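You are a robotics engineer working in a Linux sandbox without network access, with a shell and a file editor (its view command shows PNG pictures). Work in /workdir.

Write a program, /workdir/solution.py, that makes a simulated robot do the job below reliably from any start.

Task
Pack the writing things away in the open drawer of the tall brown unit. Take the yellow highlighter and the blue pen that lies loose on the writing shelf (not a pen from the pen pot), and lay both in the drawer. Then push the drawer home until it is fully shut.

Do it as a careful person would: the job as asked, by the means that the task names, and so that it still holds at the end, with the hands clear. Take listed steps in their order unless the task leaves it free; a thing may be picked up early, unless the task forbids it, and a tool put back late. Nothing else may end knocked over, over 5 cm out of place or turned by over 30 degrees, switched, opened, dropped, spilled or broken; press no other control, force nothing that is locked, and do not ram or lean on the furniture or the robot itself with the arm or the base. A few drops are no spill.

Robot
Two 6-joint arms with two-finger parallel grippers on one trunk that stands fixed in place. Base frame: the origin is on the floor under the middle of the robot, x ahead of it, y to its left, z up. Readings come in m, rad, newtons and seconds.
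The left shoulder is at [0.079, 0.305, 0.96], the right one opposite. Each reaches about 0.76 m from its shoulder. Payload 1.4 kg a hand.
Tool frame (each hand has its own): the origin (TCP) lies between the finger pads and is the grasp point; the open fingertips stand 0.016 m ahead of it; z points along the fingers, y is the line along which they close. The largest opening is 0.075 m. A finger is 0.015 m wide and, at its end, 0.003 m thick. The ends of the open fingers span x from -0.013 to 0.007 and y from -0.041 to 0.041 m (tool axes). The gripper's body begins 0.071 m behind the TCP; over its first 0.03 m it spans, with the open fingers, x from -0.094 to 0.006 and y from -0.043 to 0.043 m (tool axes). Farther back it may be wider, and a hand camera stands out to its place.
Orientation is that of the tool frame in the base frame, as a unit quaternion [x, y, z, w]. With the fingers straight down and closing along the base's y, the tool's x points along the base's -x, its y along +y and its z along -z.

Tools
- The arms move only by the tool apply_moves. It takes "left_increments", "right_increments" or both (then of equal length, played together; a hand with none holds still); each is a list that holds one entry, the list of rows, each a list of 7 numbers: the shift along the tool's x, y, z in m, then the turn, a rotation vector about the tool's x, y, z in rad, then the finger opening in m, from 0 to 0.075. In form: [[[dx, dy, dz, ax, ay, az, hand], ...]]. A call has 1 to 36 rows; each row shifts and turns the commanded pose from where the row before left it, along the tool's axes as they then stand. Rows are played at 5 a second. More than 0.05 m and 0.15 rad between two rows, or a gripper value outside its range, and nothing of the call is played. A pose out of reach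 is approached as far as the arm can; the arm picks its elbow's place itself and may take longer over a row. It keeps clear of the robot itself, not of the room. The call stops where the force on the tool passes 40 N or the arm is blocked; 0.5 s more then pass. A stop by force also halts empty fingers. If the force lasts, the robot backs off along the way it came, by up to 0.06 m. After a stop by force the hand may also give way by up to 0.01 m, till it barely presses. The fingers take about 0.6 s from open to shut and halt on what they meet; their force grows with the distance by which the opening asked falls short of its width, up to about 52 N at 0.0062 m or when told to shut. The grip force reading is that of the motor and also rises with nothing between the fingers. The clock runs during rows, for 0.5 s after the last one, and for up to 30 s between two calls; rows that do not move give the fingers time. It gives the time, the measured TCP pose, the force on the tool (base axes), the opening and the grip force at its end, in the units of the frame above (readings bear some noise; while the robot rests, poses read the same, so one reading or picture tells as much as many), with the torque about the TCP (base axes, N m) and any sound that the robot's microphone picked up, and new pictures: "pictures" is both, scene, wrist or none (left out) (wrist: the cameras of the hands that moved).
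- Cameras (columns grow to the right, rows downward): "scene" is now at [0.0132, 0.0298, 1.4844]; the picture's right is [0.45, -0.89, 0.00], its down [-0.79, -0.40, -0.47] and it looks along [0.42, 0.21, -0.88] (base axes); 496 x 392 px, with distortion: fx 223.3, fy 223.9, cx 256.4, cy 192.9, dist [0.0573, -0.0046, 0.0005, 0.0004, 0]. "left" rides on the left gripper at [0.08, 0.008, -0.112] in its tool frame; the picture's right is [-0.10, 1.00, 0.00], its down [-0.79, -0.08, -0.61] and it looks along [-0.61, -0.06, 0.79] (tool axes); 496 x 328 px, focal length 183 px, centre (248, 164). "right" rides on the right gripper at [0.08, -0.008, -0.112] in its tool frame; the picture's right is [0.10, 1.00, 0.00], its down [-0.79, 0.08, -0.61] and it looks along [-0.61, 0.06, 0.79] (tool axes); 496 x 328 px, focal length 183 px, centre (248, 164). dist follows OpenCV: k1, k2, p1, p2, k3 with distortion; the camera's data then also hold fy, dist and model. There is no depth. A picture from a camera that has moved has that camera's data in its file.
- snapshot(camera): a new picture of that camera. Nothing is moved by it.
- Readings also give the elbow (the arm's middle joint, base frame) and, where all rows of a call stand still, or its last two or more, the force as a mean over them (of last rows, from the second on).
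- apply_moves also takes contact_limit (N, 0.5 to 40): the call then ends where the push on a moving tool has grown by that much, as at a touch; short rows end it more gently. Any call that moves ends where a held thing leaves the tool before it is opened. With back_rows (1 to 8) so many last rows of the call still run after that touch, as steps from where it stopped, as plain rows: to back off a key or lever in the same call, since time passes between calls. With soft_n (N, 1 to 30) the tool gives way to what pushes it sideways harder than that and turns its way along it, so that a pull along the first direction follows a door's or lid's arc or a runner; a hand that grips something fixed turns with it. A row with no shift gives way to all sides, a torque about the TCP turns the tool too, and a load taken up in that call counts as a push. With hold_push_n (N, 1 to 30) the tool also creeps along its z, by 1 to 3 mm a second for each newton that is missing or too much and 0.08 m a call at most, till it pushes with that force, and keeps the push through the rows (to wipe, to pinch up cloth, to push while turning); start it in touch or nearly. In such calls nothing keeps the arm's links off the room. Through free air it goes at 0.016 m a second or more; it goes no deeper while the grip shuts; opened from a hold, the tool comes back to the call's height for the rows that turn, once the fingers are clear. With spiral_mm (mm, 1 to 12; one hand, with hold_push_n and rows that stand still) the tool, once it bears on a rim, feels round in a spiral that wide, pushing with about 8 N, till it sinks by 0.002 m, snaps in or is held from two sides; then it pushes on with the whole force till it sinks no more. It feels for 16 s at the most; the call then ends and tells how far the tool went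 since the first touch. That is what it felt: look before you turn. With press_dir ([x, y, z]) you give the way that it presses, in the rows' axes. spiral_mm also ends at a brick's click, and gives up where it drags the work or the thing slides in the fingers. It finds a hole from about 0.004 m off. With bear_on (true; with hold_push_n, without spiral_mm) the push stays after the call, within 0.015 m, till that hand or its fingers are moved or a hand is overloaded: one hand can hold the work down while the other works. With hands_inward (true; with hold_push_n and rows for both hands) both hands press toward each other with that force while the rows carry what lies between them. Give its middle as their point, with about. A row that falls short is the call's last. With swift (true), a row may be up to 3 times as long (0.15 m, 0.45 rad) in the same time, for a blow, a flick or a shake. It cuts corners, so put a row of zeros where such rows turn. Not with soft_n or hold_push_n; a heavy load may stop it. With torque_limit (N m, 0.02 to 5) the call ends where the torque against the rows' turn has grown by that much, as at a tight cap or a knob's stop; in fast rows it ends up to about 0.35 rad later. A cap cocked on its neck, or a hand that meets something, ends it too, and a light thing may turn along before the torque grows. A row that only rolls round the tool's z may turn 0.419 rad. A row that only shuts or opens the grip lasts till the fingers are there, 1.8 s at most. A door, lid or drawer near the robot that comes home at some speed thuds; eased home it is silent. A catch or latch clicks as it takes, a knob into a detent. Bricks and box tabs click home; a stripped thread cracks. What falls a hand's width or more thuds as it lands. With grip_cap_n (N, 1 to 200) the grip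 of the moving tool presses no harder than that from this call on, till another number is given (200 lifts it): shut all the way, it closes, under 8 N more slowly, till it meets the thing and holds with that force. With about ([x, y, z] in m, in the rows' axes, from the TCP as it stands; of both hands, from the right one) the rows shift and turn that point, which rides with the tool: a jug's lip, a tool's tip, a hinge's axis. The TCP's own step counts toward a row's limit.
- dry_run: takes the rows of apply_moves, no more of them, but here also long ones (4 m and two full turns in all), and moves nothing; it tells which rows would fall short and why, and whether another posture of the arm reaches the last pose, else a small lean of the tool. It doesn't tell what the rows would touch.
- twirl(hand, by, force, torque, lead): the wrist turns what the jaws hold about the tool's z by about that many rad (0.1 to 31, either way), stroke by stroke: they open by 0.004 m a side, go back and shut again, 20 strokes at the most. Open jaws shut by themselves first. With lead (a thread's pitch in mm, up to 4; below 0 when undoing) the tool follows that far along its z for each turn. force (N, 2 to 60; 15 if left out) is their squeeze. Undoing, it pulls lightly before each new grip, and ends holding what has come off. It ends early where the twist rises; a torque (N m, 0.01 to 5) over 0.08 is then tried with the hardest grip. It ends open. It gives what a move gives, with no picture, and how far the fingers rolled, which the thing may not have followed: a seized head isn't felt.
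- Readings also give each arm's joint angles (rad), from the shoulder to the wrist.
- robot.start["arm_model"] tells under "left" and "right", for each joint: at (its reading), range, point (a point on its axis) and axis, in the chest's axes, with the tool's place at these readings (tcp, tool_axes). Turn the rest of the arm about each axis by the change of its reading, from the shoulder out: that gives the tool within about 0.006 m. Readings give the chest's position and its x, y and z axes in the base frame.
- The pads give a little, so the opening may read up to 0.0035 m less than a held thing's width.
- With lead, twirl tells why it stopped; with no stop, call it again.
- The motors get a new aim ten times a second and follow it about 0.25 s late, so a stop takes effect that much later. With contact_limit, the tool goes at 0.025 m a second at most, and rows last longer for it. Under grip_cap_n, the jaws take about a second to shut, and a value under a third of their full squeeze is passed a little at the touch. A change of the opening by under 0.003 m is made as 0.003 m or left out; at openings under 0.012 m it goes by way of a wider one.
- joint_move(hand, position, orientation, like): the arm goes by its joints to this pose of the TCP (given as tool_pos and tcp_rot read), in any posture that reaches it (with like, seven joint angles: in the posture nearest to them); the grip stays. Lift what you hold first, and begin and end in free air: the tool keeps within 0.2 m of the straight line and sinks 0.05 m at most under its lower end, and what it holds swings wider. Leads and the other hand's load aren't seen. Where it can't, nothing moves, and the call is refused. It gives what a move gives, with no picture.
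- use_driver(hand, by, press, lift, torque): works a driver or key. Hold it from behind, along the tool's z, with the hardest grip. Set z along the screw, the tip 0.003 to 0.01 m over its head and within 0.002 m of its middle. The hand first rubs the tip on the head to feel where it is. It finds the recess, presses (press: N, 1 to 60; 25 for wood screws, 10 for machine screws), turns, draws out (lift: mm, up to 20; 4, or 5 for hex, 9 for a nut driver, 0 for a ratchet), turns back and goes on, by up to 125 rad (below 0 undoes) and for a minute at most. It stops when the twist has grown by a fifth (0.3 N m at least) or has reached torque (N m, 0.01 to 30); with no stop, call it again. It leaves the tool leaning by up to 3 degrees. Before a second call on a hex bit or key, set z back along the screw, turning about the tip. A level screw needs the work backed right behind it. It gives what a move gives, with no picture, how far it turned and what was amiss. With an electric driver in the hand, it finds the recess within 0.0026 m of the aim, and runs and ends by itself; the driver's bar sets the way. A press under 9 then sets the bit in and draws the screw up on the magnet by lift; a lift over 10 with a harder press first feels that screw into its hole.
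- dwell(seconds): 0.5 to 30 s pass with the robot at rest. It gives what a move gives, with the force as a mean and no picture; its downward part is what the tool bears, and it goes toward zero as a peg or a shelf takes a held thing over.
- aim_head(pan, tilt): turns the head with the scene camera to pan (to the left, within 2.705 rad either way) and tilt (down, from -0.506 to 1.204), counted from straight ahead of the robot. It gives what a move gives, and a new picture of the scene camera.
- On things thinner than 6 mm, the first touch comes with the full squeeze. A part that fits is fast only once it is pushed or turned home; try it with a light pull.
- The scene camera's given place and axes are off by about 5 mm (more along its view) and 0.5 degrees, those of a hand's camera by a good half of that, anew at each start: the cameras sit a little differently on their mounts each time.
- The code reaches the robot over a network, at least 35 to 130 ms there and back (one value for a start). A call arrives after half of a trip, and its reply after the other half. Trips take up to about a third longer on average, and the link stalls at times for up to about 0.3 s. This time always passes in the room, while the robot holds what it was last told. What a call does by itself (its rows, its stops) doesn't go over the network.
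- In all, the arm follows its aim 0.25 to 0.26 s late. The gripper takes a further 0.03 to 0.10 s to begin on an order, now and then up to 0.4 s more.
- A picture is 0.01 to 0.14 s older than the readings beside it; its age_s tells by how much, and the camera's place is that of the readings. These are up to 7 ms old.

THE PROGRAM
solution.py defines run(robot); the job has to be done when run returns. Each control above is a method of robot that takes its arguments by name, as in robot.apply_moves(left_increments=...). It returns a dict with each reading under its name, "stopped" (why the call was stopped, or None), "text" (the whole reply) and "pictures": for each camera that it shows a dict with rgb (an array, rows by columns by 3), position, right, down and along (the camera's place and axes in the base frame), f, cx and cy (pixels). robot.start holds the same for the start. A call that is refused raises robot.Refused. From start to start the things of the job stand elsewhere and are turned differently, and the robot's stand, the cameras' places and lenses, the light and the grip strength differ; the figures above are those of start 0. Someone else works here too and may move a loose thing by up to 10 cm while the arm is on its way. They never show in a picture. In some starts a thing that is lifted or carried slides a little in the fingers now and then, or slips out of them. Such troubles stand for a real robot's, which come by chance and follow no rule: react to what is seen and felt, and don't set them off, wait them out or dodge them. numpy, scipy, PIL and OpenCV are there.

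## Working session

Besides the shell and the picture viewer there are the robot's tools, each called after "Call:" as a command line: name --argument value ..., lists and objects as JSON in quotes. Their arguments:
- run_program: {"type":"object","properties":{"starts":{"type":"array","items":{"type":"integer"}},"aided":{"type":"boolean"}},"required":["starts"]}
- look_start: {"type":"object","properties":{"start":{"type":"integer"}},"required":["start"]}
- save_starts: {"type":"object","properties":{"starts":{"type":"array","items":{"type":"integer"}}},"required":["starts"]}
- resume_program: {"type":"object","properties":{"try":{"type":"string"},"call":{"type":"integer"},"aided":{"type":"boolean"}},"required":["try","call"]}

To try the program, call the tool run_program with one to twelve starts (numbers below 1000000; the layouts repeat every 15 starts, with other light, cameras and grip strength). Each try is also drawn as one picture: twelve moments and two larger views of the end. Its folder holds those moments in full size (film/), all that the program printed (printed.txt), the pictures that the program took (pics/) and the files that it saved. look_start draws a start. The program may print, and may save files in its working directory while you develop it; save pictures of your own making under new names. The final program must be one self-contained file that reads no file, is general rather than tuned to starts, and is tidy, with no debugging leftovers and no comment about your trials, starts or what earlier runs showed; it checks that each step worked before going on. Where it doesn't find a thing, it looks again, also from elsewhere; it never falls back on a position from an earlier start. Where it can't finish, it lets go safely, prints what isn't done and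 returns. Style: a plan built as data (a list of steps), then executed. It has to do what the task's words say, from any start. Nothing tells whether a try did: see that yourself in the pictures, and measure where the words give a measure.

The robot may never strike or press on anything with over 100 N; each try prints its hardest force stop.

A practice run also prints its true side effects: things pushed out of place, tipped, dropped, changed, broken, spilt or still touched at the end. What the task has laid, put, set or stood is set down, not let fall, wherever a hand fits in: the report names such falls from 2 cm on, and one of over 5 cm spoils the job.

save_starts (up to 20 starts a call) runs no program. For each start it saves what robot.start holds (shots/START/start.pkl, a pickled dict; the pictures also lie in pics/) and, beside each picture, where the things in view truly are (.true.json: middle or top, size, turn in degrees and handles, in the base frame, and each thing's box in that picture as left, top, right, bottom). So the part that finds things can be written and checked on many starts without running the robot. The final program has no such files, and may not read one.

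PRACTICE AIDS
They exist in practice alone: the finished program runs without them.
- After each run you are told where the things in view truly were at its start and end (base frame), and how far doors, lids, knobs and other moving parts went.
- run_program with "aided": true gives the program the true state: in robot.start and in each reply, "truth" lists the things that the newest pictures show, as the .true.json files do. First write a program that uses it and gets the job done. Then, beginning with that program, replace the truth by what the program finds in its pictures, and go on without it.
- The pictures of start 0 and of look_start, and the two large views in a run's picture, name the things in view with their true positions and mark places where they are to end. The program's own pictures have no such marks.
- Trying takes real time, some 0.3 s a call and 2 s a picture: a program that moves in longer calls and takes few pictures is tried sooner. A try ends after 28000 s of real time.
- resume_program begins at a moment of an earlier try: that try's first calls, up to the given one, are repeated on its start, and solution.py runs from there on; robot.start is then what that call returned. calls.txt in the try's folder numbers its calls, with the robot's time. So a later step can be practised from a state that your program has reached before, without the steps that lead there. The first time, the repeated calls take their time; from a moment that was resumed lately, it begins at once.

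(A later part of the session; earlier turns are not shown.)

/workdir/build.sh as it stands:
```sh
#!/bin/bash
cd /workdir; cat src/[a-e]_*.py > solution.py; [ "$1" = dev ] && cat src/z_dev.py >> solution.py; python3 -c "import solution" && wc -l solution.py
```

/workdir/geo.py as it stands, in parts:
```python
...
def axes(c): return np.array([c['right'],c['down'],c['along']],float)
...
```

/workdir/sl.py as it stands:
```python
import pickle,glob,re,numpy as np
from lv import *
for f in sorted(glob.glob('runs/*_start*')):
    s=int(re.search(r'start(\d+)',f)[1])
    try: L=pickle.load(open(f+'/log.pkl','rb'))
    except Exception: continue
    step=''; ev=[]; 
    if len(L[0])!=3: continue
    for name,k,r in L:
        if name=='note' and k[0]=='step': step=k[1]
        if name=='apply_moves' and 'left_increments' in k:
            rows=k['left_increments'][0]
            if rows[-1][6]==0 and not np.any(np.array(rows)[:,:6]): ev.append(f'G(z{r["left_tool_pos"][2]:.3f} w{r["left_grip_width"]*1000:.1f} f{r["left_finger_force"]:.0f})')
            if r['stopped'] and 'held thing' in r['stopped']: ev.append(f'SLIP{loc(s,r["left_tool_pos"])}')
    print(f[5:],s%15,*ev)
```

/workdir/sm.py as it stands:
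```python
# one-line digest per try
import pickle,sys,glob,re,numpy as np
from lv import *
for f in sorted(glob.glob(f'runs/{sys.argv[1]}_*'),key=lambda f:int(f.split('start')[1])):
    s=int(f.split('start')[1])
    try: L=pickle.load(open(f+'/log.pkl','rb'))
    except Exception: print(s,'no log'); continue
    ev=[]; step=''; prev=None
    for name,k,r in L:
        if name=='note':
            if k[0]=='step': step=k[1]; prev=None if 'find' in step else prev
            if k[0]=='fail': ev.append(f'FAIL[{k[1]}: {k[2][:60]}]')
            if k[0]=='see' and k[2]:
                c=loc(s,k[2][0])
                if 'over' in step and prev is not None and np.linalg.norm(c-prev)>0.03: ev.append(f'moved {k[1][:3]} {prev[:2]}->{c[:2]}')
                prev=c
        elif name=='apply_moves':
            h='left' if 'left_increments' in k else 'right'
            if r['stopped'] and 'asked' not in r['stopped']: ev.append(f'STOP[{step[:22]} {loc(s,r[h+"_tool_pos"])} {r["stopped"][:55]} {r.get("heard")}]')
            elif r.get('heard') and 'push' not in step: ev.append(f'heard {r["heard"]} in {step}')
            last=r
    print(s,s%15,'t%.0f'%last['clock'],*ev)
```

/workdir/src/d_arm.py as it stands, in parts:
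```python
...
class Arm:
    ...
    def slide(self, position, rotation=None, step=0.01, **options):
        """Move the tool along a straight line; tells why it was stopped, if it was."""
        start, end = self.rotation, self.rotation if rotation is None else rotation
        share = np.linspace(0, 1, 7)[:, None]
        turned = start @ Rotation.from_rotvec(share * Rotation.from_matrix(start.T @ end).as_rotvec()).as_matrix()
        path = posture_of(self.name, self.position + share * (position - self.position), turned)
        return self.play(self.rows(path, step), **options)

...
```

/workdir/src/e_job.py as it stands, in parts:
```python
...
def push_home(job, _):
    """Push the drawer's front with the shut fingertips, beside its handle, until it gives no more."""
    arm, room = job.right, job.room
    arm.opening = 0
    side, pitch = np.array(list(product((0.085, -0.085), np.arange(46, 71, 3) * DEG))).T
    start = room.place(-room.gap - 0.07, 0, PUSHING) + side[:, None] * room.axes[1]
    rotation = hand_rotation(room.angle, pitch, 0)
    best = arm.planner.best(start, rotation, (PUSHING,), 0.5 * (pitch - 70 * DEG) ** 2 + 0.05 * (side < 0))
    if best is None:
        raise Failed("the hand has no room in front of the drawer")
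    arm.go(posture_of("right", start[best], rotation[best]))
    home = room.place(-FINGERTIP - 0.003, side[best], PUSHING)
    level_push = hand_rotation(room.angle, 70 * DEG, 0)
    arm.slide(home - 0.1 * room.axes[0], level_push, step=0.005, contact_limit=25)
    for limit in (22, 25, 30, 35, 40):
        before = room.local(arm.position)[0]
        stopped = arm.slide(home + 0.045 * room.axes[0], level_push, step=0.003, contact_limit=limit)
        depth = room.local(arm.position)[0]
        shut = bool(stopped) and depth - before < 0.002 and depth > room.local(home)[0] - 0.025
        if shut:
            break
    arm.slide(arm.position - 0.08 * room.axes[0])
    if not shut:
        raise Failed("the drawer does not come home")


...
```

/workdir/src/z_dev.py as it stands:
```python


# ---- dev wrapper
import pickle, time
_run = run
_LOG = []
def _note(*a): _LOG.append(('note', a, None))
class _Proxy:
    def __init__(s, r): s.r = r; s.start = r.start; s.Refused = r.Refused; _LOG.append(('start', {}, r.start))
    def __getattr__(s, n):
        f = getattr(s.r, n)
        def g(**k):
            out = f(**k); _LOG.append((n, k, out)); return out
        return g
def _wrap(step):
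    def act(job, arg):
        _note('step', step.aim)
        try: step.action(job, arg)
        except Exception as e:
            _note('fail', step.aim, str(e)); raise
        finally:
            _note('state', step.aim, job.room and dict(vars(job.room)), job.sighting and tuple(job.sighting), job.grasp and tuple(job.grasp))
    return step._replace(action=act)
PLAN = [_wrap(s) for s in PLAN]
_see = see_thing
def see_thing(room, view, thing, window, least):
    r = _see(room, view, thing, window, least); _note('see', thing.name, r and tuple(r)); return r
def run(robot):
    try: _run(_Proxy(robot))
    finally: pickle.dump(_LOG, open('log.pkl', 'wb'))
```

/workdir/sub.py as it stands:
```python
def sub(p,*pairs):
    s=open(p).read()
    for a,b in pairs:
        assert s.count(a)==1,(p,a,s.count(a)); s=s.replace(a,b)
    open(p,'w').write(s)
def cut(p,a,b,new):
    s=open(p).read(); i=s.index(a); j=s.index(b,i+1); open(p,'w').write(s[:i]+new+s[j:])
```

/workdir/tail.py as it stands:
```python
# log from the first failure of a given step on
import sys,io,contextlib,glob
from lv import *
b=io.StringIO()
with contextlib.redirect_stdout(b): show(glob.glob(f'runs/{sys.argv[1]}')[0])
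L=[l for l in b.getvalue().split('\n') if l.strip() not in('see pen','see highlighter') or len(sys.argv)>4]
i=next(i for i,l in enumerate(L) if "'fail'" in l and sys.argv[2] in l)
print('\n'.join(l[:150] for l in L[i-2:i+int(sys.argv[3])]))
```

```bash
cd /workdir && python3 sm.py 023 | cut -c1-900; python3 lv.py 023_start19 'push' 20 | cut -c1-220
```

```text
15 0 t271 FAIL[carry the highlighter to the drawer: the left arm did not arrive (the held thing left the tool)] STOP[carry the pen to the d [0.031 0.559 0.824] stopped in row 1 (left hand): the held thing left the t None] FAIL[carry the pen to the drawer: the left arm did not arrive (the held thing left the tool)]
19 4 t236 FAIL[carry the highlighter to the drawer: the left arm did not arrive (the held thing left the tool)] FAIL[carry the pen to the drawer: the left arm did not arrive (the held thing left the tool)] STOP[push the drawer home [-0.017  0.097  0.779] stopped in row 6 (right hand): the force on the tool pa None]
23 8 t258 heard thud in carry the highlighter to the drawer FAIL[carry the highlighter to the drawer: the left arm did not arrive (the held thing left the tool)] heard thud in carry the pen to the drawer FAIL[carry the pen to the drawer: the left arm did not arrive (the held thing left the tool)]
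== push the drawer home
122 r t207 rows 17 [-0.249  0.1    0.781] head 44 lean -0 pitch 61 w 0.0000 F [0.8, -0.2, 2.9]   
123 r t213 rows 27 [-0.127  0.099  0.773] head 45 lean 0 pitch 68 w 0.0000 F [-3.5, -3.6, 3.1] 25  
124 r t220 rows 36 [-0.016  0.098  0.787] head 45 lean -0 pitch 71 w 0.0000 F [-6.0, -7.5, 4.9] 22  thud
125 r t222 rows 17 [-0.017  0.097  0.779] head 45 lean 0 pitch 68 w 0.0000 F [0.9, 0.5, -1.9] 22 stopped in row 6 (right hand): the force on the tool passed its limit at 40 N (the reading 
126 r t224 rows 16 [-0.017  0.097  0.769] head 45 lean 0 pitch 65 w 0.0000 F [1.1, 0.3, -0.1] 25 stopped in row 7 (right hand): touch; the  
127 r t227 rows 9 [-0.096  0.1    0.765] head 45 lean 0 pitch 65 w 0.0000 F [0.8, 1.9, -2.3]   
```

```bash
cd /workdir && for d in runs/019_* runs/023_* runs/022_start16; do echo $d; python3 lv.py $(basename $d) 'push' 20 | tail -n +3 | sed -E 's/head.*F /F /; s/stopped in row ([0-9]+) \(right hand\)/@\1/' | cut -c1-150; done
```

```text
runs/019_start33
72 r t140 rows 29 [-0.118  0.09   0.779] F [-3.1, -3.2, 1.4] 25  
73 r t148 rows 36 [-0.013  0.089  0.787] F [-2.1, -1.8, 1.1] 22 @36: touch; the thud
74 r t150 rows 15 [-0.013  0.088  0.787] F [-1.9, -0.8, 0.7] 25 @4: touch; the  
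75 r t152 rows 9 [-0.094  0.091  0.779] F [1.3, 3.7, -3.6]   
runs/019_start36
72 r t133 rows 28 [-0.121  0.095  0.771] F [-2.1, -4.3, 4.2] 25  
73 r t140 rows 36 [-0.018  0.097  0.781] F [-9.6, -10.8, 6.9] 22  thud
74 r t142 rows 16 [-0.018  0.096  0.77 ] F [2.2, 0.6, 0.0] 22 @5: touch; the  
75 r t144 rows 18 [-0.017  0.096  0.759] F [1.2, 2.0, -0.1] 25 @9: touch; the  
76 r t147 rows 9 [-0.096  0.097  0.753] F [2.3, 1.8, -3.3]   
runs/019_start37
104 r t180 rows 27 [-0.127  0.102  0.774] F [-2.8, -3.2, 5.3] 25  
105 r t188 rows 36 [-0.02   0.102  0.786] F [-7.7, -8.2, 4.5] 22  thud
106 r t189 rows 15 [-0.02   0.102  0.783] F [0.9, 1.5, 1.4] 22 @4: touch; the  
107 r t191 rows 15 [-0.02   0.103  0.779] F [0.4, 0.1, 0.7] 25 @5: touch; the  
108 r t193 rows 9 [-0.101  0.101  0.771] F [3.5, 2.4, -4.0]   
runs/019_start39
76 r t146 rows 28 [-0.12   0.106  0.783] F [-3.9, -4.4, 3.6] 25  
77 r t153 rows 36 [-0.009  0.105  0.788] F [-5.7, -4.3, 2.5] 22  thud
78 r t155 rows 13 [-0.009  0.106  0.788] F [-5.3, -3.8, 2.4] 22 @4: touch; the  
79 r t156 rows 12 [-0.009  0.105  0.789] F [-2.1, -1.2, -1.2] 25 @4: touch; the  
80 r t159 rows 9 [-0.091  0.107  0.778] F [4.0, 4.1, -3.1]   
runs/019_start40
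72 r t137 rows 27 [-0.129  0.094  0.773] F [-1.8, -2.7, 2.9] 25  
73 r t144 rows 36 [-0.019  0.095  0.788] F [-6.0, -6.4, 4.2] 22  thud
74 r t146 rows 16 [-0.019  0.094  0.78 ] F [0.6, 0.5, 0.3] 22 @5: touch; the  
75 r t148 rows 15 [-0.019  0.094  0.773] F [0.6, 0.8, 0.5] 25 @6: touch; the  
76 r t150 rows 9 [-0.099  0.097  0.767] F [1.9, 3.5, -4.4]   
runs/019_start41
72 r t137 rows 28 [-0.123  0.083  0.775] F [-5.7, -3.6, 3.8] 25  
73 r t145 rows 36 [-0.022  0.083  0.785] F [3.2, 2.0, -0.1] 22 @36: touch; the thud
74 r t146 rows 18 [-0.023  0.083  0.779] F [0.7, 0.4, 0.5] 25 @5: touch; the  
75 r t149 rows 9 [-0.104  0.084  0.773] F [1.4, 2.7, -1.6]   
runs/019_start42
78 r t155 rows 29 [-0.121  0.095  0.78 ] F [-5.2, -5.0, 3.6] 25  
79 r t163 rows 36 [-0.018  0.094  0.784] F [4.2, 4.7, 1.3] 22 @36: touch; the thud
80 r t164 rows 15 [-0.018  0.095  0.782] F [2.6, 2.6, -0.7] 25 @4: touch; the  
81 r t166 rows 9 [-0.099  0.098  0.773] F [5.1, 5.1, -3.9]   
runs/019_start44
72 r t137 rows 29 [-0.115  0.081  0.777] F [-3.2, -3.1, 3.3] 25  
73 r t145 rows 36 [-0.019  0.082  0.783] F [-1.2, -1.0, 0.8] 22 @35: touch; the thud
74 r t146 rows 19 [-0.019  0.082  0.781] F [0.8, 0.6, 0.7] 25 @5: touch; the  
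75 r t149 rows 9 [-0.099  0.084  0.773] F [3.7, 4.1, -5.2]   
runs/019_start53
74 r t145 rows 28 [-0.122 -0.079  0.779] F [-5.7, -3.8, 4.6] 25  
75 r t153 rows 36 [-0.014 -0.075  0.785] F [-8.7, -5.5, 4.6] 22  thud
76 r t154 rows 14 [-0.016 -0.077  0.779] F [1.4, 0.0, 1.1] 22 @5: touch; the  
77 r t156 rows 15 [-0.016 -0.078  0.772] F [1.1, -0.2, 0.5] 25 @7: touch; the  
78 r t159 rows 9 [-0.096 -0.077  0.768] F [3.1, 2.3, -2.9]   
runs/019_start64
73 r t141 rows 28 [-0.117 -0.067  0.782] F [-5.0, -3.3, 5.5] 25  
74 r t149 rows 36 [-0.016 -0.068  0.781] F [-14.1, -8.8, 8.7] 22  thud
75 r t151 rows 14 [-0.018 -0.068  0.771] F [1.7, 0.5, -0.3] 22 @5: touch; the  
76 r t153 rows 17 [-0.018 -0.07   0.768] F [1.0, 0.2, -0.2] 25 @8: touch; the  
77 r t155 rows 9 [-0.097 -0.068  0.761] F [2.6, 1.3, -3.3]   
runs/023_start15
142 r t247 rows 29 [-0.122  0.092  0.779] F [-3.5, -3.0, 4.0] 25  
143 r t255 rows 36 [-0.015  0.093  0.786] F [-19.3, -19.5, 11.9] 22  thud
144 r t257 rows 13 [-0.019  0.094  0.771] F [-2.2, -2.8, 0.0] 22 @5: touch; the  
145 r t259 rows 16 [-0.018  0.094  0.767] F [1.8, 1.1, -0.4] 25 @6: touch; the  
146 r t261 rows 9 [-0.097  0.093  0.76 ] F [3.8, 3.5, -4.8]   
runs/023_start19
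123 r t213 rows 27 [-0.127  0.099  0.773] F [-3.5, -3.6, 3.1] 25  
124 r t220 rows 36 [-0.016  0.098  0.787] F [-6.0, -7.5, 4.9] 22  thud
125 r t222 rows 17 [-0.017  0.097  0.779] F [0.9, 0.5, -1.9] 22 @6: the force on the tool passed its limit at 40 N (the reading 
126 r t224 rows 16 [-0.017  0.097  0.769] F [1.1, 0.3, -0.1] 25 @7: touch; the  
127 r t227 rows 9 [-0.096  0.1    0.765] F [0.8, 1.9, -2.3]   
runs/023_start23
130 r t234 rows 29 [-0.123 -0.076  0.778] F [-2.5, -3.8, 2.3] 25  
131 r t242 rows 36 [-0.014 -0.073  0.787] F [-8.3, -7.1, 4.6] 22  thud
132 r t244 rows 15 [-0.016 -0.074  0.777] F [0.0, -0.7, 0.3] 22 @6: touch; the  
133 r t246 rows 15 [-0.016 -0.075  0.771] F [0.1, -1.1, 2.0] 25 @7: touch; the  
134 r t248 rows 9 [-0.094 -0.073  0.766] F [2.7, 1.3, -3.2]   
runs/022_start16
128 r t227 rows 28 [-0.121  0.093  0.773] F [-3.6, -4.9, 4.1] 25  
129 r t235 rows 36 [-0.019  0.093  0.785] F [0.0, 0.0, 0.0] 22 @36: touch; the thud
130 r t236 rows 18 [-0.019  0.093  0.782] F [1.2, 0.6, 0.8] 25 @5: touch; the  
131 r t239 rows 9 [-0.099  0.094  0.774] F [2.5, 2.9, -3.6]   
```

```bash
cd /workdir && python3 - <<'E'
from sub import *
p='src/e_job.py'
sub(p,
("""    arm.slide(home - 0.1 * room.axes[0], level_push, step=0.005, contact_limit=25)
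""","""    for short in (0.1, 0.025):
        arm.slide(home - short * room.axes[0], level_push, step=0.004, contact_limit=25)
"""),
("level_push, step=0.003, contact_limit=limit)","level_push, step=0.002, contact_limit=limit)"))
E
./build.sh dev
```

```text
922 solution.py
```

Call:
run_program --starts '[105,106,107,108,109,110,111,112]'

```text
start 105: the program ran to its end; ended at 200 s after 115 calls; force stops 0; side effects: none; picture: runs/024_start105/film.png
truly, at the start (base frame, m): pen middle [0.243, 0.523, 0.725], turned -34.0 degrees; desk unit drawer1 top [0.602, 0.138, 0.733], turned -45.0 degrees; highlighter middle [0.424, 0.481, 0.751], turned 45.0 degrees; desk unit bottom drawer middle [0.563, 0.099, 0.756], slid to 0.2 (shut 0.0, open 0.3); envelope middle [0.439, 0.116, 0.735], turned -47.0 degrees; stoneware mug middle [0.34, 0.586, 0.787], turned -30.0 degrees; envelope middle [0.483, 0.511, 0.741], turned 136.0 degrees; envelope middle [0.483, 0.513, 0.742], turned 142.0 degrees; booklet middle [0.481, 0.514, 0.737], turned 136.0 degrees; booklet middle [0.474, 0.515, 0.729], turned 132.0 degrees; envelope middle [0.48, 0.504, 0.725], turned 139.0 degrees; envelope middle [0.483, 0.513, 0.732], turned 142.0 degrees; booklet middle [0.477, 0.52, 0.722], turned 135.0 degrees; envelope middle [0.573, -0.021, 0.734], turned -44.0 degrees; envelope middle [0.575, -0.018, 0.733], turned -47.0 degrees; faceted glass middle [0.262, 0.693, 0.782], turned 45.0 degrees
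truly, at the end (base frame, m): pen middle [0.691, 0.185, 0.74], turned -45.0 degrees; highlighter middle [0.705, 0.297, 0.742], turned -42.0 degrees; desk unit bottom drawer middle [0.704, 0.24, 0.756], slid to 0.0 (shut 0.0, open 0.3); faceted glass middle [0.262, 0.693, 0.782], turned 45.0 degrees; stoneware mug middle [0.34, 0.586, 0.787], turned -30.0 degrees; booklet middle [0.168, 0.832, 0.786], turned -38.0 degrees; booklet middle [0.169, 0.834, 0.782], turned -38.0 degrees; letter middle [0.17, 0.849, 0.789], its own corners [[0.009, 0.764, 0.789], [0.196, 0.669, 0.789], [0.331, 0.933, 0.786], [0.144, 1.028, 0.785]], 100% lying open; pencil middle [0.379, 0.729, 0.809], turned 106.0 degrees; pen middle [0.344, 0.768, 0.795], turned -17.0 degrees; booklet middle [0.159, 0.844, 0.763], turned -44.0 degrees; booklet middle [0.16, 0.85, 0.774], turned -45.0 degrees; marker pen middle [0.357, 0.75, 0.791], turned 152.0 degrees; booklet middle [0.161, 0.845, 0.745], turned -44.0 degrees; magazine middle [0.155, 0.845, 0.736], turned -44.0 degrees; pencil middle [0.362, 0.791, 0.809], turned -75.0 degrees
truly, parts that move: desk unit bottom drawer slides from 0 (shut) to 300 (open) mm: 200 at the start, 0 to 200.1 on the way, 0 at the end; desk unit second drawer slides from 0 (shut) to 300 (open) mm: 0 at the start, 0 to 0 on the way, 0 at the end; desk unit top drawer slides from 0 (shut) to 300 (open) mm: 0 at the start, 0 to 0 on the way, 0 at the end
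Could not pick up the pen: the fingers did not keep hold of the pen.
Done: the highlighter and the pen lie in the drawer, and it is shut.

start 106: the program ran to its end; ended at 177 s after 90 calls; force stops 0; side effects: none; picture: runs/024_start106/film.png
truly, at the start (base frame, m): pen middle [0.216, 0.479, 0.725], turned 147.0 degrees; desk unit drawer1 top [0.602, 0.068, 0.733], turned -45.0 degrees; highlighter middle [0.424, 0.41, 0.751], turned 45.0 degrees; desk unit bottom drawer middle [0.563, 0.028, 0.756], slid to 0.2 (shut 0.0, open 0.3); envelope middle [0.439, 0.045, 0.735], turned -47.0 degrees; stoneware mug middle [0.34, 0.515, 0.787], turned -30.0 degrees; envelope middle [0.483, 0.44, 0.741], turned 136.0 degrees; envelope middle [0.483, 0.443, 0.742], turned 142.0 degrees; booklet middle [0.481, 0.443, 0.737], turned 136.0 degrees; envelope middle [0.48, 0.433, 0.725], turned 139.0 degrees; booklet middle [0.474, 0.444, 0.729], turned 132.0 degrees; envelope middle [0.483, 0.442, 0.732], turned 142.0 degrees; envelope middle [0.538, 0.142, 0.733], turned -44.0 degrees; booklet middle [0.477, 0.449, 0.722], turned 135.0 degrees; envelope middle [0.573, -0.092, 0.734], turned -44.0 degrees; envelope middle [0.575, -0.089, 0.733], turned -47.0 degrees
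truly, at the end (base frame, m): pen middle [0.631, 0.178, 0.741], turned -45.0 degrees; highlighter middle [0.649, 0.237, 0.741], turned -44.0 degrees; desk unit bottom drawer middle [0.704, 0.169, 0.756], slid to 0.0 (shut 0.0, open 0.3); faceted glass middle [0.262, 0.622, 0.782], turned 45.0 degrees; stoneware mug middle [0.34, 0.515, 0.787], turned -30.0 degrees; booklet middle [0.168, 0.761, 0.786], turned -38.0 degrees; booklet middle [0.169, 0.763, 0.782], turned -38.0 degrees; letter middle [0.17, 0.778, 0.789], its own corners [[0.009, 0.693, 0.789], [0.196, 0.598, 0.789], [0.331, 0.862, 0.786], [0.144, 0.958, 0.785]], 100% lying open; booklet middle [0.159, 0.773, 0.763], turned -44.0 degrees; pencil middle [0.379, 0.659, 0.809], turned 106.0 degrees; pen middle [0.344, 0.697, 0.795], turned -17.0 degrees; marker pen middle [0.357, 0.679, 0.791], turned 152.0 degrees; booklet middle [0.161, 0.774, 0.745], turned -44.0 degrees; magazine middle [0.155, 0.774, 0.736], turned -44.0 degrees; pencil middle [0.362, 0.72, 0.809], turned -75.0 degrees; booklet middle [0.159, 0.779, 0.727], turned -47.0 degrees
truly, parts that move: desk unit bottom drawer slides from 0 (shut) to 300 (open) mm: 200 at the start, 0 to 200.5 on the way, 0 at the end; desk unit top drawer slides from 0 (shut) to 300 (open) mm: 0 at the start, 0 to 0 on the way, 0 at the end; desk unit second drawer slides from 0 (shut) to 300 (open) mm: 0 at the start, 0 to 0 on the way, 0 at the end
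Done: the highlighter and the pen lie in the drawer, and it is shut.

start 107: the program ran to its end; ended at 185 s after 98 calls; force stops 0; side effects: none; picture: runs/024_start107/film.png
truly, at the start (base frame, m): pen middle [0.255, 0.435, 0.725], turned 137.0 degrees; desk unit drawer1 top [0.602, 0.068, 0.733], turned -45.0 degrees; highlighter middle [0.424, 0.41, 0.751], turned 45.0 degrees; desk unit bottom drawer middle [0.563, 0.028, 0.756], slid to 0.2 (shut 0.0, open 0.3); faceted glass middle [0.262, 0.622, 0.782], turned 45.0 degrees; stoneware mug middle [0.34, 0.515, 0.787], turned -30.0 degrees; envelope middle [0.439, 0.045, 0.735], turned -47.0 degrees; pen middle [0.344, 0.697, 0.795], turned -17.0 degrees; marker pen middle [0.357, 0.679, 0.791], turned 152.0 degrees; pencil middle [0.362, 0.72, 0.809], turned -75.0 degrees; booklet middle [0.168, 0.761, 0.786], turned -38.0 degrees; pen middle [0.399, 0.683, 0.795], turned 164.0 degrees; booklet middle [0.169, 0.763, 0.782], turned -38.0 degrees; letter middle [0.17, 0.778, 0.789], its own corners [[0.009, 0.693, 0.789], [0.196, 0.598, 0.789], [0.331, 0.862, 0.786], [0.144, 0.958, 0.785]], 100% lying open; pen pot middle [0.371, 0.689, 0.769], turned 45.0 degrees; pen middle [0.391, 0.708, 0.795], turned -134.0 degrees
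truly, at the end (base frame, m): pen middle [0.632, 0.178, 0.741], turned -49.0 degrees; highlighter middle [0.651, 0.234, 0.741], turned -45.0 degrees; desk unit bottom drawer middle [0.704, 0.169, 0.756], slid to 0.0 (shut 0.0, open 0.3); faceted glass middle [0.262, 0.622, 0.782], turned 45.0 degrees; stoneware mug middle [0.34, 0.515, 0.787], turned -30.0 degrees; booklet middle [0.168, 0.761, 0.786], turned -38.0 degrees; booklet middle [0.169, 0.763, 0.782], turned -38.0 degrees; letter middle [0.17, 0.778, 0.789], its own corners [[0.009, 0.693, 0.789], [0.196, 0.598, 0.789], [0.331, 0.862, 0.786], [0.144, 0.958, 0.785]], 100% lying open; pen middle [0.344, 0.697, 0.795], turned -17.0 degrees; pencil middle [0.379, 0.659, 0.809], turned 106.0 degrees; marker pen middle [0.357, 0.679, 0.791], turned 152.0 degrees; magazine middle [0.155, 0.774, 0.736], turned -44.0 degrees; booklet middle [0.159, 0.779, 0.727], turned -47.0 degrees; pencil middle [0.362, 0.72, 0.809], turned -75.0 degrees; letter tray middle [0.163, 0.778, 0.747], turned -45.0 degrees; pen middle [0.399, 0.683, 0.795], turned 164.0 degrees
truly, parts that move: desk unit bottom drawer slides from 0 (shut) to 300 (open) mm: 200 at the start, 0 to 200.3 on the way, 0 at the end; desk unit second drawer slides from 0 (shut) to 300 (open) mm: 0 at the start, 0 to 0 on the way, 0 at the end; desk unit top drawer slides from 0 (shut) to 300 (open) mm: 0 at the start, 0 to 0 on the way, 0 at the end
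Done: the highlighter and the pen lie in the drawer, and it is shut.

start 108: the program ran to its end; ended at 199 s after 104 calls; force stops 0; side effects: none; picture: runs/024_start108/film.png
truly, at the start (base frame, m): pen middle [0.204, 0.47, 0.725], turned -46.0 degrees; desk unit drawer1 top [0.602, 0.068, 0.733], turned -45.0 degrees; highlighter middle [0.424, 0.41, 0.751], turned 45.0 degrees; desk unit bottom drawer middle [0.563, 0.028, 0.756], slid to 0.2 (shut 0.0, open 0.3); envelope middle [0.439, 0.045, 0.735], turned -47.0 degrees; envelope middle [0.538, 0.142, 0.733], turned -44.0 degrees; stoneware mug middle [0.34, 0.515, 0.787], turned -30.0 degrees; envelope middle [0.573, -0.092, 0.734], turned -44.0 degrees; envelope middle [0.575, -0.089, 0.733], turned -47.0 degrees; envelope middle [0.483, 0.44, 0.741], turned 136.0 degrees; envelope middle [0.483, 0.443, 0.742], turned 142.0 degrees; booklet middle [0.481, 0.443, 0.737], turned 136.0 degrees; envelope middle [0.48, 0.433, 0.725], turned 139.0 degrees; booklet middle [0.474, 0.444, 0.729], turned 132.0 degrees; envelope middle [0.483, 0.442, 0.732], turned 142.0 degrees; booklet middle [0.477, 0.449, 0.722], turned 135.0 degrees
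truly, at the end (base frame, m): pen middle [0.653, 0.121, 0.742], turned -46.0 degrees; highlighter middle [0.667, 0.246, 0.742], turned -42.0 degrees; desk unit bottom drawer middle [0.704, 0.169, 0.756], slid to 0.0 (shut 0.0, open 0.3); faceted glass middle [0.262, 0.622, 0.782], turned 45.0 degrees; stoneware mug middle [0.34, 0.515, 0.787], turned -30.0 degrees; booklet middle [0.168, 0.761, 0.786], turned -38.0 degrees; booklet middle [0.169, 0.763, 0.782], turned -38.0 degrees; letter middle [0.17, 0.778, 0.789], its own corners [[0.009, 0.693, 0.789], [0.196, 0.598, 0.789], [0.331, 0.862, 0.786], [0.144, 0.958, 0.785]], 100% lying open; booklet middle [0.16, 0.78, 0.774], turned -45.0 degrees; booklet middle [0.159, 0.773, 0.763], turned -44.0 degrees; magazine middle [0.155, 0.774, 0.736], turned -44.0 degrees; pen middle [0.344, 0.697, 0.795], turned -17.0 degrees; pencil middle [0.379, 0.659, 0.809], turned 106.0 degrees; marker pen middle [0.357, 0.679, 0.791], turned 152.0 degrees; booklet middle [0.159, 0.779, 0.727], turned -47.0 degrees; letter tray middle [0.163, 0.778, 0.747], turned -45.0 degrees
truly, parts that move: desk unit bottom drawer slides from 0 (shut) to 300 (open) mm: 200 at the start, 0 to 200.3 on the way, 0 at the end; desk unit second drawer slides from 0 (shut) to 300 (open) mm: 0 at the start, 0 to 0 on the way, 0 at the end; desk unit top drawer slides from 0 (shut) to 300 (open) mm: 0 at the start, 0 to 0 on the way, 0 at the end
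Could not pick up the pen: the fingers did not keep hold of the pen.
Done: the highlighter and the pen lie in the drawer, and it is shut.

start 109: the program ran to its end; ended at 175 s after 89 calls; force stops 0; side effects: none; picture: runs/024_start109/film.png
truly, at the start (base frame, m): pen middle [0.216, 0.401, 0.725], turned -37.0 degrees; desk unit drawer1 top [0.567, 0.033, 0.733], turned -45.0 degrees; highlighter middle [0.389, 0.375, 0.751], turned 45.0 degrees; desk unit bottom drawer middle [0.527, -0.007, 0.756], slid to 0.2 (shut 0.0, open 0.3); envelope middle [0.404, 0.01, 0.735], turned -47.0 degrees; stoneware mug middle [0.304, 0.48, 0.787], turned -30.0 degrees; envelope middle [0.447, 0.405, 0.741], turned 136.0 degrees; envelope middle [0.448, 0.407, 0.742], turned 142.0 degrees; booklet middle [0.445, 0.408, 0.737], turned 136.0 degrees; booklet middle [0.439, 0.409, 0.729], turned 132.0 degrees; envelope middle [0.448, 0.407, 0.732], turned 142.0 degrees; envelope middle [0.445, 0.398, 0.725], turned 139.0 degrees; booklet middle [0.442, 0.414, 0.722], turned 135.0 degrees; crumpled wrapper middle [0.572, 0.052, 1.151], turned -45.0 degrees; envelope middle [0.503, 0.107, 0.733], turned -44.0 degrees; envelope middle [0.537, -0.127, 0.734], turned -44.0 degrees
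truly, at the end (base frame, m): pen middle [0.605, 0.136, 0.741], turned -44.0 degrees; highlighter middle [0.607, 0.186, 0.741], turned -48.0 degrees; desk unit bottom drawer middle [0.669, 0.134, 0.756], slid to 0.0 (shut 0.0, open 0.3); faceted glass middle [0.226, 0.587, 0.782], turned 45.0 degrees; stoneware mug middle [0.304, 0.48, 0.787], turned -30.0 degrees; booklet middle [0.132, 0.726, 0.786], turned -38.0 degrees; booklet middle [0.133, 0.728, 0.782], turned -38.0 degrees; letter middle [0.134, 0.742, 0.789], its own corners [[-0.027, 0.658, 0.789], [0.161, 0.563, 0.789], [0.295, 0.827, 0.786], [0.108, 0.922, 0.785]], 100% lying open; pen middle [0.308, 0.662, 0.795], turned -17.0 degrees; pencil middle [0.344, 0.623, 0.809], turned 106.0 degrees; booklet middle [0.124, 0.744, 0.774], turned -45.0 degrees; booklet middle [0.124, 0.738, 0.763], turned -44.0 degrees; marker pen middle [0.322, 0.644, 0.791], turned 152.0 degrees; pencil middle [0.327, 0.685, 0.809], turned -75.0 degrees; booklet middle [0.126, 0.739, 0.745], turned -44.0 degrees; magazine middle [0.119, 0.738, 0.736], turned -44.0 degrees
truly, parts that move: desk unit bottom drawer slides from 0 (shut) to 300 (open) mm: 200 at the start, 0 to 200.6 on the way, 0 at the end; desk unit second drawer slides from 0 (shut) to 300 (open) mm: 0 at the start, 0 to 0 on the way, 0 at the end; desk unit top drawer slides from 0 (shut) to 300 (open) mm: 0 at the start, 0 to 0 on the way, 0 at the end
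Done: the highlighter and the pen lie in the drawer, and it is shut.

start 110: the program ran to its end; ended at 172 s after 89 calls; force stops 0; side effects: none; picture: runs/024_start110/film.png
truly, at the start (base frame, m): pen middle [0.279, 0.467, 0.725], turned -38.0 degrees; desk unit drawer1 top [0.638, 0.103, 0.733], turned -45.0 degrees; highlighter middle [0.46, 0.445, 0.751], turned 45.0 degrees; desk unit bottom drawer middle [0.598, 0.063, 0.756], slid to 0.2 (shut 0.0, open 0.3); envelope middle [0.475, 0.08, 0.735], turned -47.0 degrees; stoneware mug middle [0.375, 0.55, 0.787], turned -30.0 degrees; envelope middle [0.608, -0.056, 0.734], turned -44.0 degrees; envelope middle [0.61, -0.054, 0.733], turned -47.0 degrees; envelope middle [0.574, 0.177, 0.733], turned -44.0 degrees; crumpled wrapper middle [0.642, 0.123, 1.151], turned -45.0 degrees; envelope middle [0.518, 0.476, 0.741], turned 136.0 degrees; envelope middle [0.519, 0.478, 0.742], turned 142.0 degrees; booklet middle [0.516, 0.479, 0.737], turned 136.0 degrees; booklet middle [0.509, 0.48, 0.729], turned 132.0 degrees; envelope middle [0.516, 0.469, 0.725], turned 139.0 degrees; envelope middle [0.518, 0.478, 0.732], turned 142.0 degrees
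truly, at the end (base frame, m): pen middle [0.692, 0.184, 0.741], turned -42.0 degrees; highlighter middle [0.676, 0.258, 0.741], turned -48.0 degrees; desk unit bottom drawer middle [0.739, 0.205, 0.756], slid to 0.0 (shut 0.0, open 0.3); faceted glass middle [0.297, 0.658, 0.782], turned 45.0 degrees; stoneware mug middle [0.375, 0.55, 0.787], turned -30.0 degrees; booklet middle [0.203, 0.796, 0.786], turned -38.0 degrees; booklet middle [0.204, 0.798, 0.782], turned -38.0 degrees; letter middle [0.205, 0.813, 0.789], its own corners [[0.044, 0.729, 0.789], [0.231, 0.633, 0.789], [0.366, 0.898, 0.786], [0.179, 0.993, 0.785]], 100% lying open; pencil middle [0.414, 0.694, 0.809], turned 106.0 degrees; pen middle [0.379, 0.733, 0.795], turned -17.0 degrees; marker pen middle [0.393, 0.714, 0.791], turned 152.0 degrees; booklet middle [0.195, 0.815, 0.727], turned -47.0 degrees; letter tray middle [0.198, 0.813, 0.747], turned -45.0 degrees; pencil middle [0.398, 0.756, 0.809], turned -75.0 degrees; pen pot middle [0.406, 0.725, 0.769], turned 45.0 degrees; pen middle [0.427, 0.744, 0.795], turned -134.0 degrees
truly, parts that move: desk unit bottom drawer slides from 0 (shut) to 300 (open) mm: 200 at the start, 0 to 200.1 on the way, 0 at the end; desk unit second drawer slides from 0 (shut) to 300 (open) mm: 0 at the start, 0 to 0 on the way, 0 at the end; desk unit top drawer slides from 0 (shut) to 300 (open) mm: 0 at the start, 0 to 0 on the way, 0 at the end
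Done: the highlighter and the pen lie in the drawer, and it is shut.

start 111: the program ran to its end; ended at 172 s after 89 calls; force stops 0; side effects: none; picture: runs/024_start111/film.png
truly, at the start (base frame, m): pen middle [0.269, 0.404, 0.725], turned -39.0 degrees; desk unit drawer1 top [0.602, 0.068, 0.733], turned -45.0 degrees; highlighter middle [0.424, 0.41, 0.751], turned 45.0 degrees; desk unit bottom drawer middle [0.563, 0.028, 0.756], slid to 0.2 (shut 0.0, open 0.3); stoneware mug middle [0.34, 0.515, 0.787], turned -30.0 degrees; envelope middle [0.483, 0.44, 0.741], turned 136.0 degrees; envelope middle [0.483, 0.443, 0.742], turned 142.0 degrees; envelope middle [0.439, 0.045, 0.735], turned -47.0 degrees; booklet middle [0.481, 0.443, 0.737], turned 136.0 degrees; booklet middle [0.474, 0.444, 0.729], turned 132.0 degrees; envelope middle [0.483, 0.442, 0.732], turned 142.0 degrees; envelope middle [0.48, 0.433, 0.725], turned 139.0 degrees; booklet middle [0.477, 0.449, 0.722], turned 135.0 degrees; faceted glass middle [0.262, 0.622, 0.782], turned 45.0 degrees; pencil middle [0.379, 0.659, 0.809], turned 106.0 degrees; wallet middle [0.453, 0.594, 0.729], turned 55.0 degrees
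truly, at the end (base frame, m): pen middle [0.644, 0.135, 0.74], turned -43.0 degrees; highlighter middle [0.669, 0.247, 0.742], turned -43.0 degrees; desk unit bottom drawer middle [0.704, 0.169, 0.756], slid to 0.0 (shut 0.0, open 0.3); faceted glass middle [0.262, 0.622, 0.782], turned 45.0 degrees; booklet middle [0.168, 0.761, 0.786], turned -38.0 degrees; stoneware mug middle [0.34, 0.515, 0.787], turned -30.0 degrees; booklet middle [0.169, 0.763, 0.782], turned -38.0 degrees; letter middle [0.17, 0.778, 0.789], its own corners [[0.009, 0.693, 0.789], [0.196, 0.598, 0.789], [0.331, 0.862, 0.786], [0.144, 0.958, 0.785]], 100% lying open; magazine middle [0.155, 0.774, 0.736], turned -44.0 degrees; pen middle [0.344, 0.697, 0.795], turned -17.0 degrees; booklet middle [0.159, 0.779, 0.727], turned -47.0 degrees; pencil middle [0.379, 0.659, 0.809], turned 106.0 degrees; marker pen middle [0.357, 0.679, 0.791], turned 152.0 degrees; letter tray middle [0.163, 0.778, 0.747], turned -45.0 degrees; pencil middle [0.362, 0.72, 0.809], turned -75.0 degrees; pen pot middle [0.371, 0.689, 0.769], turned 45.0 degrees
truly, parts that move: desk unit bottom drawer slides from 0 (shut) to 300 (open) mm: 200 at the start, 0 to 200.3 on the way, 0 at the end; desk unit second drawer slides from 0 (shut) to 300 (open) mm: 0 at the start, 0 to 0 on the way, 0 at the end; desk unit top drawer slides from 0 (shut) to 300 (open) mm: 0 at the start, 0 to 0 on the way, 0 at the end
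Done: the highlighter and the pen lie in the drawer, and it is shut.

start 112: the program ran to its end; ended at 174 s after 85 calls; force stops 0; side effects: none; picture: runs/024_start112/film.png
truly, at the start (base frame, m): pen middle [0.178, 0.525, 0.725], turned -47.0 degrees; desk unit drawer1 top [0.567, 0.103, 0.733], turned -45.0 degrees; highlighter middle [0.389, 0.445, 0.751], turned 45.0 degrees; desk unit bottom drawer middle [0.527, 0.063, 0.756], slid to 0.2 (shut 0.0, open 0.3); envelope middle [0.404, 0.08, 0.735], turned -47.0 degrees; stoneware mug middle [0.304, 0.55, 0.787], turned -30.0 degrees; envelope middle [0.503, 0.177, 0.733], turned -44.0 degrees; envelope middle [0.537, -0.056, 0.734], turned -44.0 degrees; envelope middle [0.54, -0.054, 0.733], turned -47.0 degrees; crumpled wrapper middle [0.572, 0.123, 1.151], turned -45.0 degrees; envelope middle [0.448, 0.476, 0.741], turned 136.0 degrees; envelope middle [0.448, 0.478, 0.742], turned 142.0 degrees; booklet middle [0.446, 0.479, 0.737], turned 136.0 degrees; booklet middle [0.439, 0.48, 0.729], turned 132.0 degrees; envelope middle [0.448, 0.478, 0.732], turned 142.0 degrees; envelope middle [0.445, 0.469, 0.725], turned 139.0 degrees
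truly, at the end (base frame, m): pen middle [0.59, 0.17, 0.741], turned -44.0 degrees; highlighter middle [0.617, 0.244, 0.741], turned -48.0 degrees; desk unit bottom drawer middle [0.669, 0.205, 0.756], slid to 0.0 (shut 0.0, open 0.3); faceted glass middle [0.226, 0.658, 0.782], turned 45.0 degrees; stoneware mug middle [0.304, 0.55, 0.787], turned -30.0 degrees; booklet middle [0.132, 0.796, 0.786], turned -38.0 degrees; booklet middle [0.133, 0.798, 0.782], turned -38.0 degrees; pencil middle [0.344, 0.694, 0.809], turned 106.0 degrees; letter middle [0.135, 0.813, 0.789], its own corners [[-0.026, 0.729, 0.789], [0.161, 0.633, 0.789], [0.295, 0.898, 0.786], [0.109, 0.993, 0.785]], 100% lying open; pen middle [0.308, 0.733, 0.795], turned -17.0 degrees; marker pen middle [0.322, 0.715, 0.791], turned 152.0 degrees; booklet middle [0.124, 0.815, 0.774], turned -45.0 degrees; booklet middle [0.124, 0.809, 0.763], turned -44.0 degrees; booklet middle [0.126, 0.809, 0.745], turned -44.0 degrees; pencil middle [0.327, 0.756, 0.809], turned -75.0 degrees; magazine middle [0.12, 0.809, 0.736], turned -44.0 degrees
truly, parts that move: desk unit bottom drawer slides from 0 (shut) to 300 (open) mm: 200 at the start, -0 to 200.3 on the way, 0 at the end; desk unit second drawer slides from 0 (shut) to 300 (open) mm: 0 at the start, 0 to 0 on the way, 0 at the end; desk unit top drawer slides from 0 (shut) to 300 (open) mm: 0 at the start, 0 to 0 on the way, 0 at the end
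Done: the highlighter and the pen lie in the drawer, and it is shut.
```

```bash
cd /workdir && python3 sm.py 024 | cut -c1-600; python3 sl.py | grep ^024; for s in 105 108; do python3 tail.py 024_start$s 'pick up the pen' 3;  python3 lv.py 024_start$s 'pick up the pen' 22 | cut -c1-150; done; for d in runs/024_*; do python3 lv.py $(basename $d) 'push' 20 | tail -n +4 | sed -E 's/head.*F /F /; s/stopped in row ([0-9]+) \(right hand\)/@\1/' | cut -c1-110 | head -4; echo; done
```

```text
105 0 t199 STOP[pick up the pen [0.025 0.562 0.802] stopped in row 7 (left hand): the held thing left the t None] FAIL[pick up the pen: the fingers did not keep hold of the pen] moved pen [0.026 0.559]->[0.037 0.611]
106 1 t176
107 2 t184 moved pen [0.041 0.492]->[0.062 0.552]
108 3 t198 STOP[pick up the pen [0.019 0.595 0.773] stopped in row 4 (left hand): the held thing left the t None] FAIL[pick up the pen: the fingers did not keep hold of the pen]
109 4 t174 moved pen [0.025 0.507]->[0.046 0.538]
110 5 t171
111 6 t170 moved hig [0.165 0.375]->[0.137 0.361]
112 7 t173
024_start105 0 G(z0.761 w16.0 f52) G(z0.739 w10.5 f52) SLIP[0.025 0.562 0.802] G(z0.740 w8.6 f52)
024_start106 1 G(z0.763 w15.8 f53) G(z0.742 w10.9 f53)
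024_start107 2 G(z0.761 w15.8 f54) G(z0.742 w11.0 f56)
024_start108 3 G(z0.759 w15.6 f54) G(z0.737 w10.8 f54) SLIP[0.019 0.595 0.773] G(z0.739 w8.4 f54)
024_start109 4 G(z0.760 w15.3 f54) G(z0.738 w8.6 f55)
024_start110 5 G(z0.762 w15.8 f55) G(z0.748 w8.5 f55)
024_start111 6 G(z0.759 w14.9 f58) G(z0.734 w10.9 f58)
024_start112 7 G(z0.759 w14.9 f58) G(z0.736 w10.2 f58)
61 l t98 rows 3 [0.021 0.561 0.821] head -37 lean 5 pitch 10 w 0.0000 F [0.2, 0.0, -2.6]   
62 l t99 rows 4 [0.021 0.561 0.821] head -37 lean 5 pitch 10 w 0.0320 F [0.4, -0.7, -2.3]   
   ('fail', 'pick up the pen', 'the fingers did not keep hold of the pen')
== find the pen
   see pen [0.026 0.557 0.738] ang 142 L 0.078 W 0.006 c 0.43
== pick up the pen
55 l t87 rows 3 [0.025 0.563 0.779] head -37 lean 5 pitch 10 w 0.0320 F [-1.0, 1.4, 1.1]   
56 l t91 rows 17 [0.029 0.563 0.739] head -37 lean 6 pitch 10 w 0.0320 F [-0.2, -0.7, 0.3] 7 stopped in row 17 (left hand): touch; the  
   see pen [0.031 0.552 0.731] ang 322 L 0.079 W 0.009 c 0.51
58 l t92 rows 1 [0.029 0.563 0.739] head -37 lean 6 pitch 10 w 0.0320 F [0.7, 0.7, -1.1]   
59 l t94 rows 4 [0.029 0.564 0.739] head -37 lean 6 pitch 10 w 0.0105 F [0.9, 0.6, -0.1]   
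60 l t96 rows 9 [0.025 0.562 0.802] head -37 lean 5 pitch 10 w 0.0000 F [0.4, -0.6, -0.2]  stopped in row 7 (left hand): the held thing left the tool;
61 l t98 rows 3 [0.021 0.561 0.821] head -37 lean 5 pitch 10 w 0.0000 F [0.2, 0.0, -2.6]   
62 l t99 rows 4 [0.021 0.561 0.821] head -37 lean 5 pitch 10 w 0.0320 F [0.4, -0.7, -2.3]   
   ('fail', 'pick up the pen', 'the fingers did not keep hold of the pen')
== pick up the pen
85 l t120 rows 4 [0.03  0.619 0.777] head -37 lean 2 pitch 10 w 0.0320 F [-1.4, -1.0, 0.8]   
86 l t124 rows 17 [0.034 0.621 0.739] head -37 lean 3 pitch 10 w 0.0320 F [0.3, 0.0, -0.8] 7 stopped in row 17 (left hand): touch; the  
   see pen [0.036 0.61  0.731] ang 322 L 0.081 W 0.006 c 0.38
88 l t126 rows 1 [0.034 0.621 0.74 ] head -37 lean 3 pitch 10 w 0.0320 F [0.9, 0.2, -0.9]   
89 l t127 rows 4 [0.033 0.621 0.74 ] head -37 lean 3 pitch 10 w 0.0086 F [-0.6, 1.0, -0.6]   
90 l t130 rows 9 [0.03  0.619 0.821] head -37 lean 2 pitch 10 w 0.0086 F [0.0, -0.6, -2.5]   
61 l t103 rows 6 [0.016 0.594 0.822] head -45 lean -5 pitch 10 w 0.0000 F [0.4, 0.3, -2.8]   
62 l t105 rows 4 [0.016 0.594 0.822] head -45 lean -5 pitch 10 w 0.0321 F [-0.2, 0.6, -2.0]   
   ('fail', 'pick up the pen', 'the fingers did not keep hold of the pen')
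== find the pen
   see pen [0.017 0.586 0.738] ang 133 L 0.079 W 0.006 c 0.38
== pick up the pen
55 l t93 rows 13 [0.026 0.594 0.78 ] head -46 lean -3 pitch 10 w 0.0324 F [-0.5, -0.7, 1.8]   
56 l t97 rows 18 [0.025 0.595 0.737] head -45 lean -3 pitch 10 w 0.0324 F [1.5, 0.7, 0.5] 7 stopped in row 18 (left hand): touch; the  
   see pen [0.025 0.584 0.728] ang 314 L 0.082 W 0.008 c 0.44
58 l t98 rows 1 [0.025 0.595 0.737] head -46 lean -3 pitch 10 w 0.0324 F [0.5, 0.9, -1.3]   
59 l t100 rows 4 [0.024 0.595 0.737] head -46 lean -4 pitch 10 w 0.0108 F [0.9, 1.1, 0.6]   
60 l t101 rows 9 [0.019 0.595 0.773] head -45 lean -4 pitch 10 w 0.0000 F [-0.4, 0.8, 0.7]  stopped in row 4 (left hand): the held thing left the tool
61 l t103 rows 6 [0.016 0.594 0.822] head -45 lean -5 pitch 10 w 0.0000 F [0.4, 0.3, -2.8]   
62 l t105 rows 4 [0.016 0.594 0.822] head -45 lean -5 pitch 10 w 0.0321 F [-0.2, 0.6, -2.0]   
   ('fail', 'pick up the pen', 'the fingers did not keep hold of the pen')
== pick up the pen
74 l t119 rows 15 [0.017 0.609 0.78 ] head -47 lean -6 pitch 9 w 0.0321 F [-0.2, -0.2, 2.1]   
75 l t123 rows 18 [0.015 0.608 0.738] head -47 lean -6 pitch 9 w 0.0321 F [-1.7, -0.9, -1.2] 7 stopped in row 17 (left hand): touch; the  
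   see pen [0.019 0.584 0.729] ang 133 L 0.083 W 0.005 c 0.32
77 l t124 rows 1 [0.014 0.608 0.738] head -47 lean -7 pitch 9 w 0.0321 F [-1.7, -1.5, 0.6]   
78 l t126 rows 4 [0.013 0.607 0.739] head -47 lean -7 pitch 10 w 0.0084 F [-0.7, 0.8, 0.3]   
79 l t128 rows 9 [0.012 0.607 0.821] head -47 lean -7 pitch 10 w 0.0084 F [-0.2, -0.1, -2.5]   
109 r t182 rows 20 [-0.039  0.092  0.783] F [-5.7, -6.6, 3.4] 25  
110 r t186 rows 34 [-0.016  0.087  0.786] F [-0.3, 1.2, 0.7] 22 @15: touch; the thud
111 r t188 rows 23 [-0.015  0.087  0.785] F [0.4, 1.1, 0.6] 25 @5: touch; the  
112 r t190 rows 9 [-0.097  0.086  0.775] F [3.2, 3.1, -4.2]   

83 r t158 rows 21 [-0.036  0.088  0.773] F [-3.2, -4.5, 0.8] 25  
84 r t161 rows 36 [-0.019  0.089  0.783] F [1.0, 0.9, 0.0] 22 @10: touch; the thud
85 r t164 rows 29 [-0.019  0.089  0.772] F [2.0, 1.9, -1.1] 25 @10: touch; the 
86 r t166 rows 9 [-0.1    0.089  0.766] F [2.0, 2.4, -4.6]   

91 r t167 rows 21 [-0.048  0.089  0.775] F [-4.3, -4.5, 3.5] 25  
92 r t171 rows 36 [-0.019  0.09   0.782] F [-0.1, -0.4, 0.6] 22 @19: touch; the thud
93 r t173 rows 22 [-0.019  0.089  0.777] F [1.0, 1.4, -0.8] 25 @7: touch; the  
94 r t176 rows 9 [-0.099  0.09   0.77 ] F [2.9, 2.7, -1.1]   

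98 r t181 rows 21 [-0.046  0.093  0.78 ] F [-3.7, -4.8, 2.2] 25  
99 r t185 rows 36 [-0.013  0.092  0.79 ] F [-0.9, -0.5, 0.4] 22 @19: touch; the thud
100 r t187 rows 20 [-0.014  0.092  0.788] F [0.5, -0.5, -0.8] 25 @6: touch; the  
101 r t189 rows 9 [-0.094  0.094  0.782] F [2.0, 2.5, -1.8]   

82 r t155 rows 22 [-0.049  0.088  0.774] F [-3.7, -4.6, 1.8] 25  
83 r t159 rows 36 [-0.017  0.088  0.783] F [0.4, 0.6, 0.3] 22 @19: touch; the thud
84 r t162 rows 22 [-0.017  0.088  0.769] F [0.1, 0.7, -1.2] 25 @11: touch; the 
85 r t165 rows 9 [-0.097  0.089  0.765] F [1.8, 2.4, -3.9]   

83 r t155 rows 20 [-0.054  0.086  0.781] F [-8.8, -8.0, 5.5] 25  
84 r t159 rows 35 [-0.019  0.085  0.786] F [1.1, -0.1, 0.9] 22 @20: touch; the thud
85 r t161 rows 18 [-0.019  0.084  0.784] F [0.1, 0.9, 0.4] 25 @6: touch; the  
86 r t163 rows 9 [-0.1    0.086  0.774] F [3.0, 3.4, -4.0]   

82 r t152 rows 21 [-0.045  0.1    0.775] F [-4.2, -4.7, 2.5] 25  
83 r t156 rows 36 [-0.019  0.097  0.783] F [1.7, 0.7, -0.3] 22 @16: touch; the thud
84 r t158 rows 25 [-0.018  0.095  0.777] F [1.3, 0.6, 0.5] 25 @8: touch; the  
85 r t161 rows 9 [-0.1    0.097  0.769] F [2.9, 3.3, -3.0]   

79 r t156 rows 21 [-0.056  0.085  0.776] F [-4.6, -4.6, 3.6] 25  
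80 r t160 rows 36 [-0.02   0.086  0.789] F [0.5, 1.2, 1.3] 22 @19: touch; the thud
81 r t162 rows 20 [-0.021  0.087  0.786] F [-1.6, -2.4, 2.2] 25 @6: touch; the  
82 r t165 rows 9 [-0.102  0.085  0.775] F [2.8, 1.8, -4.0]   
```

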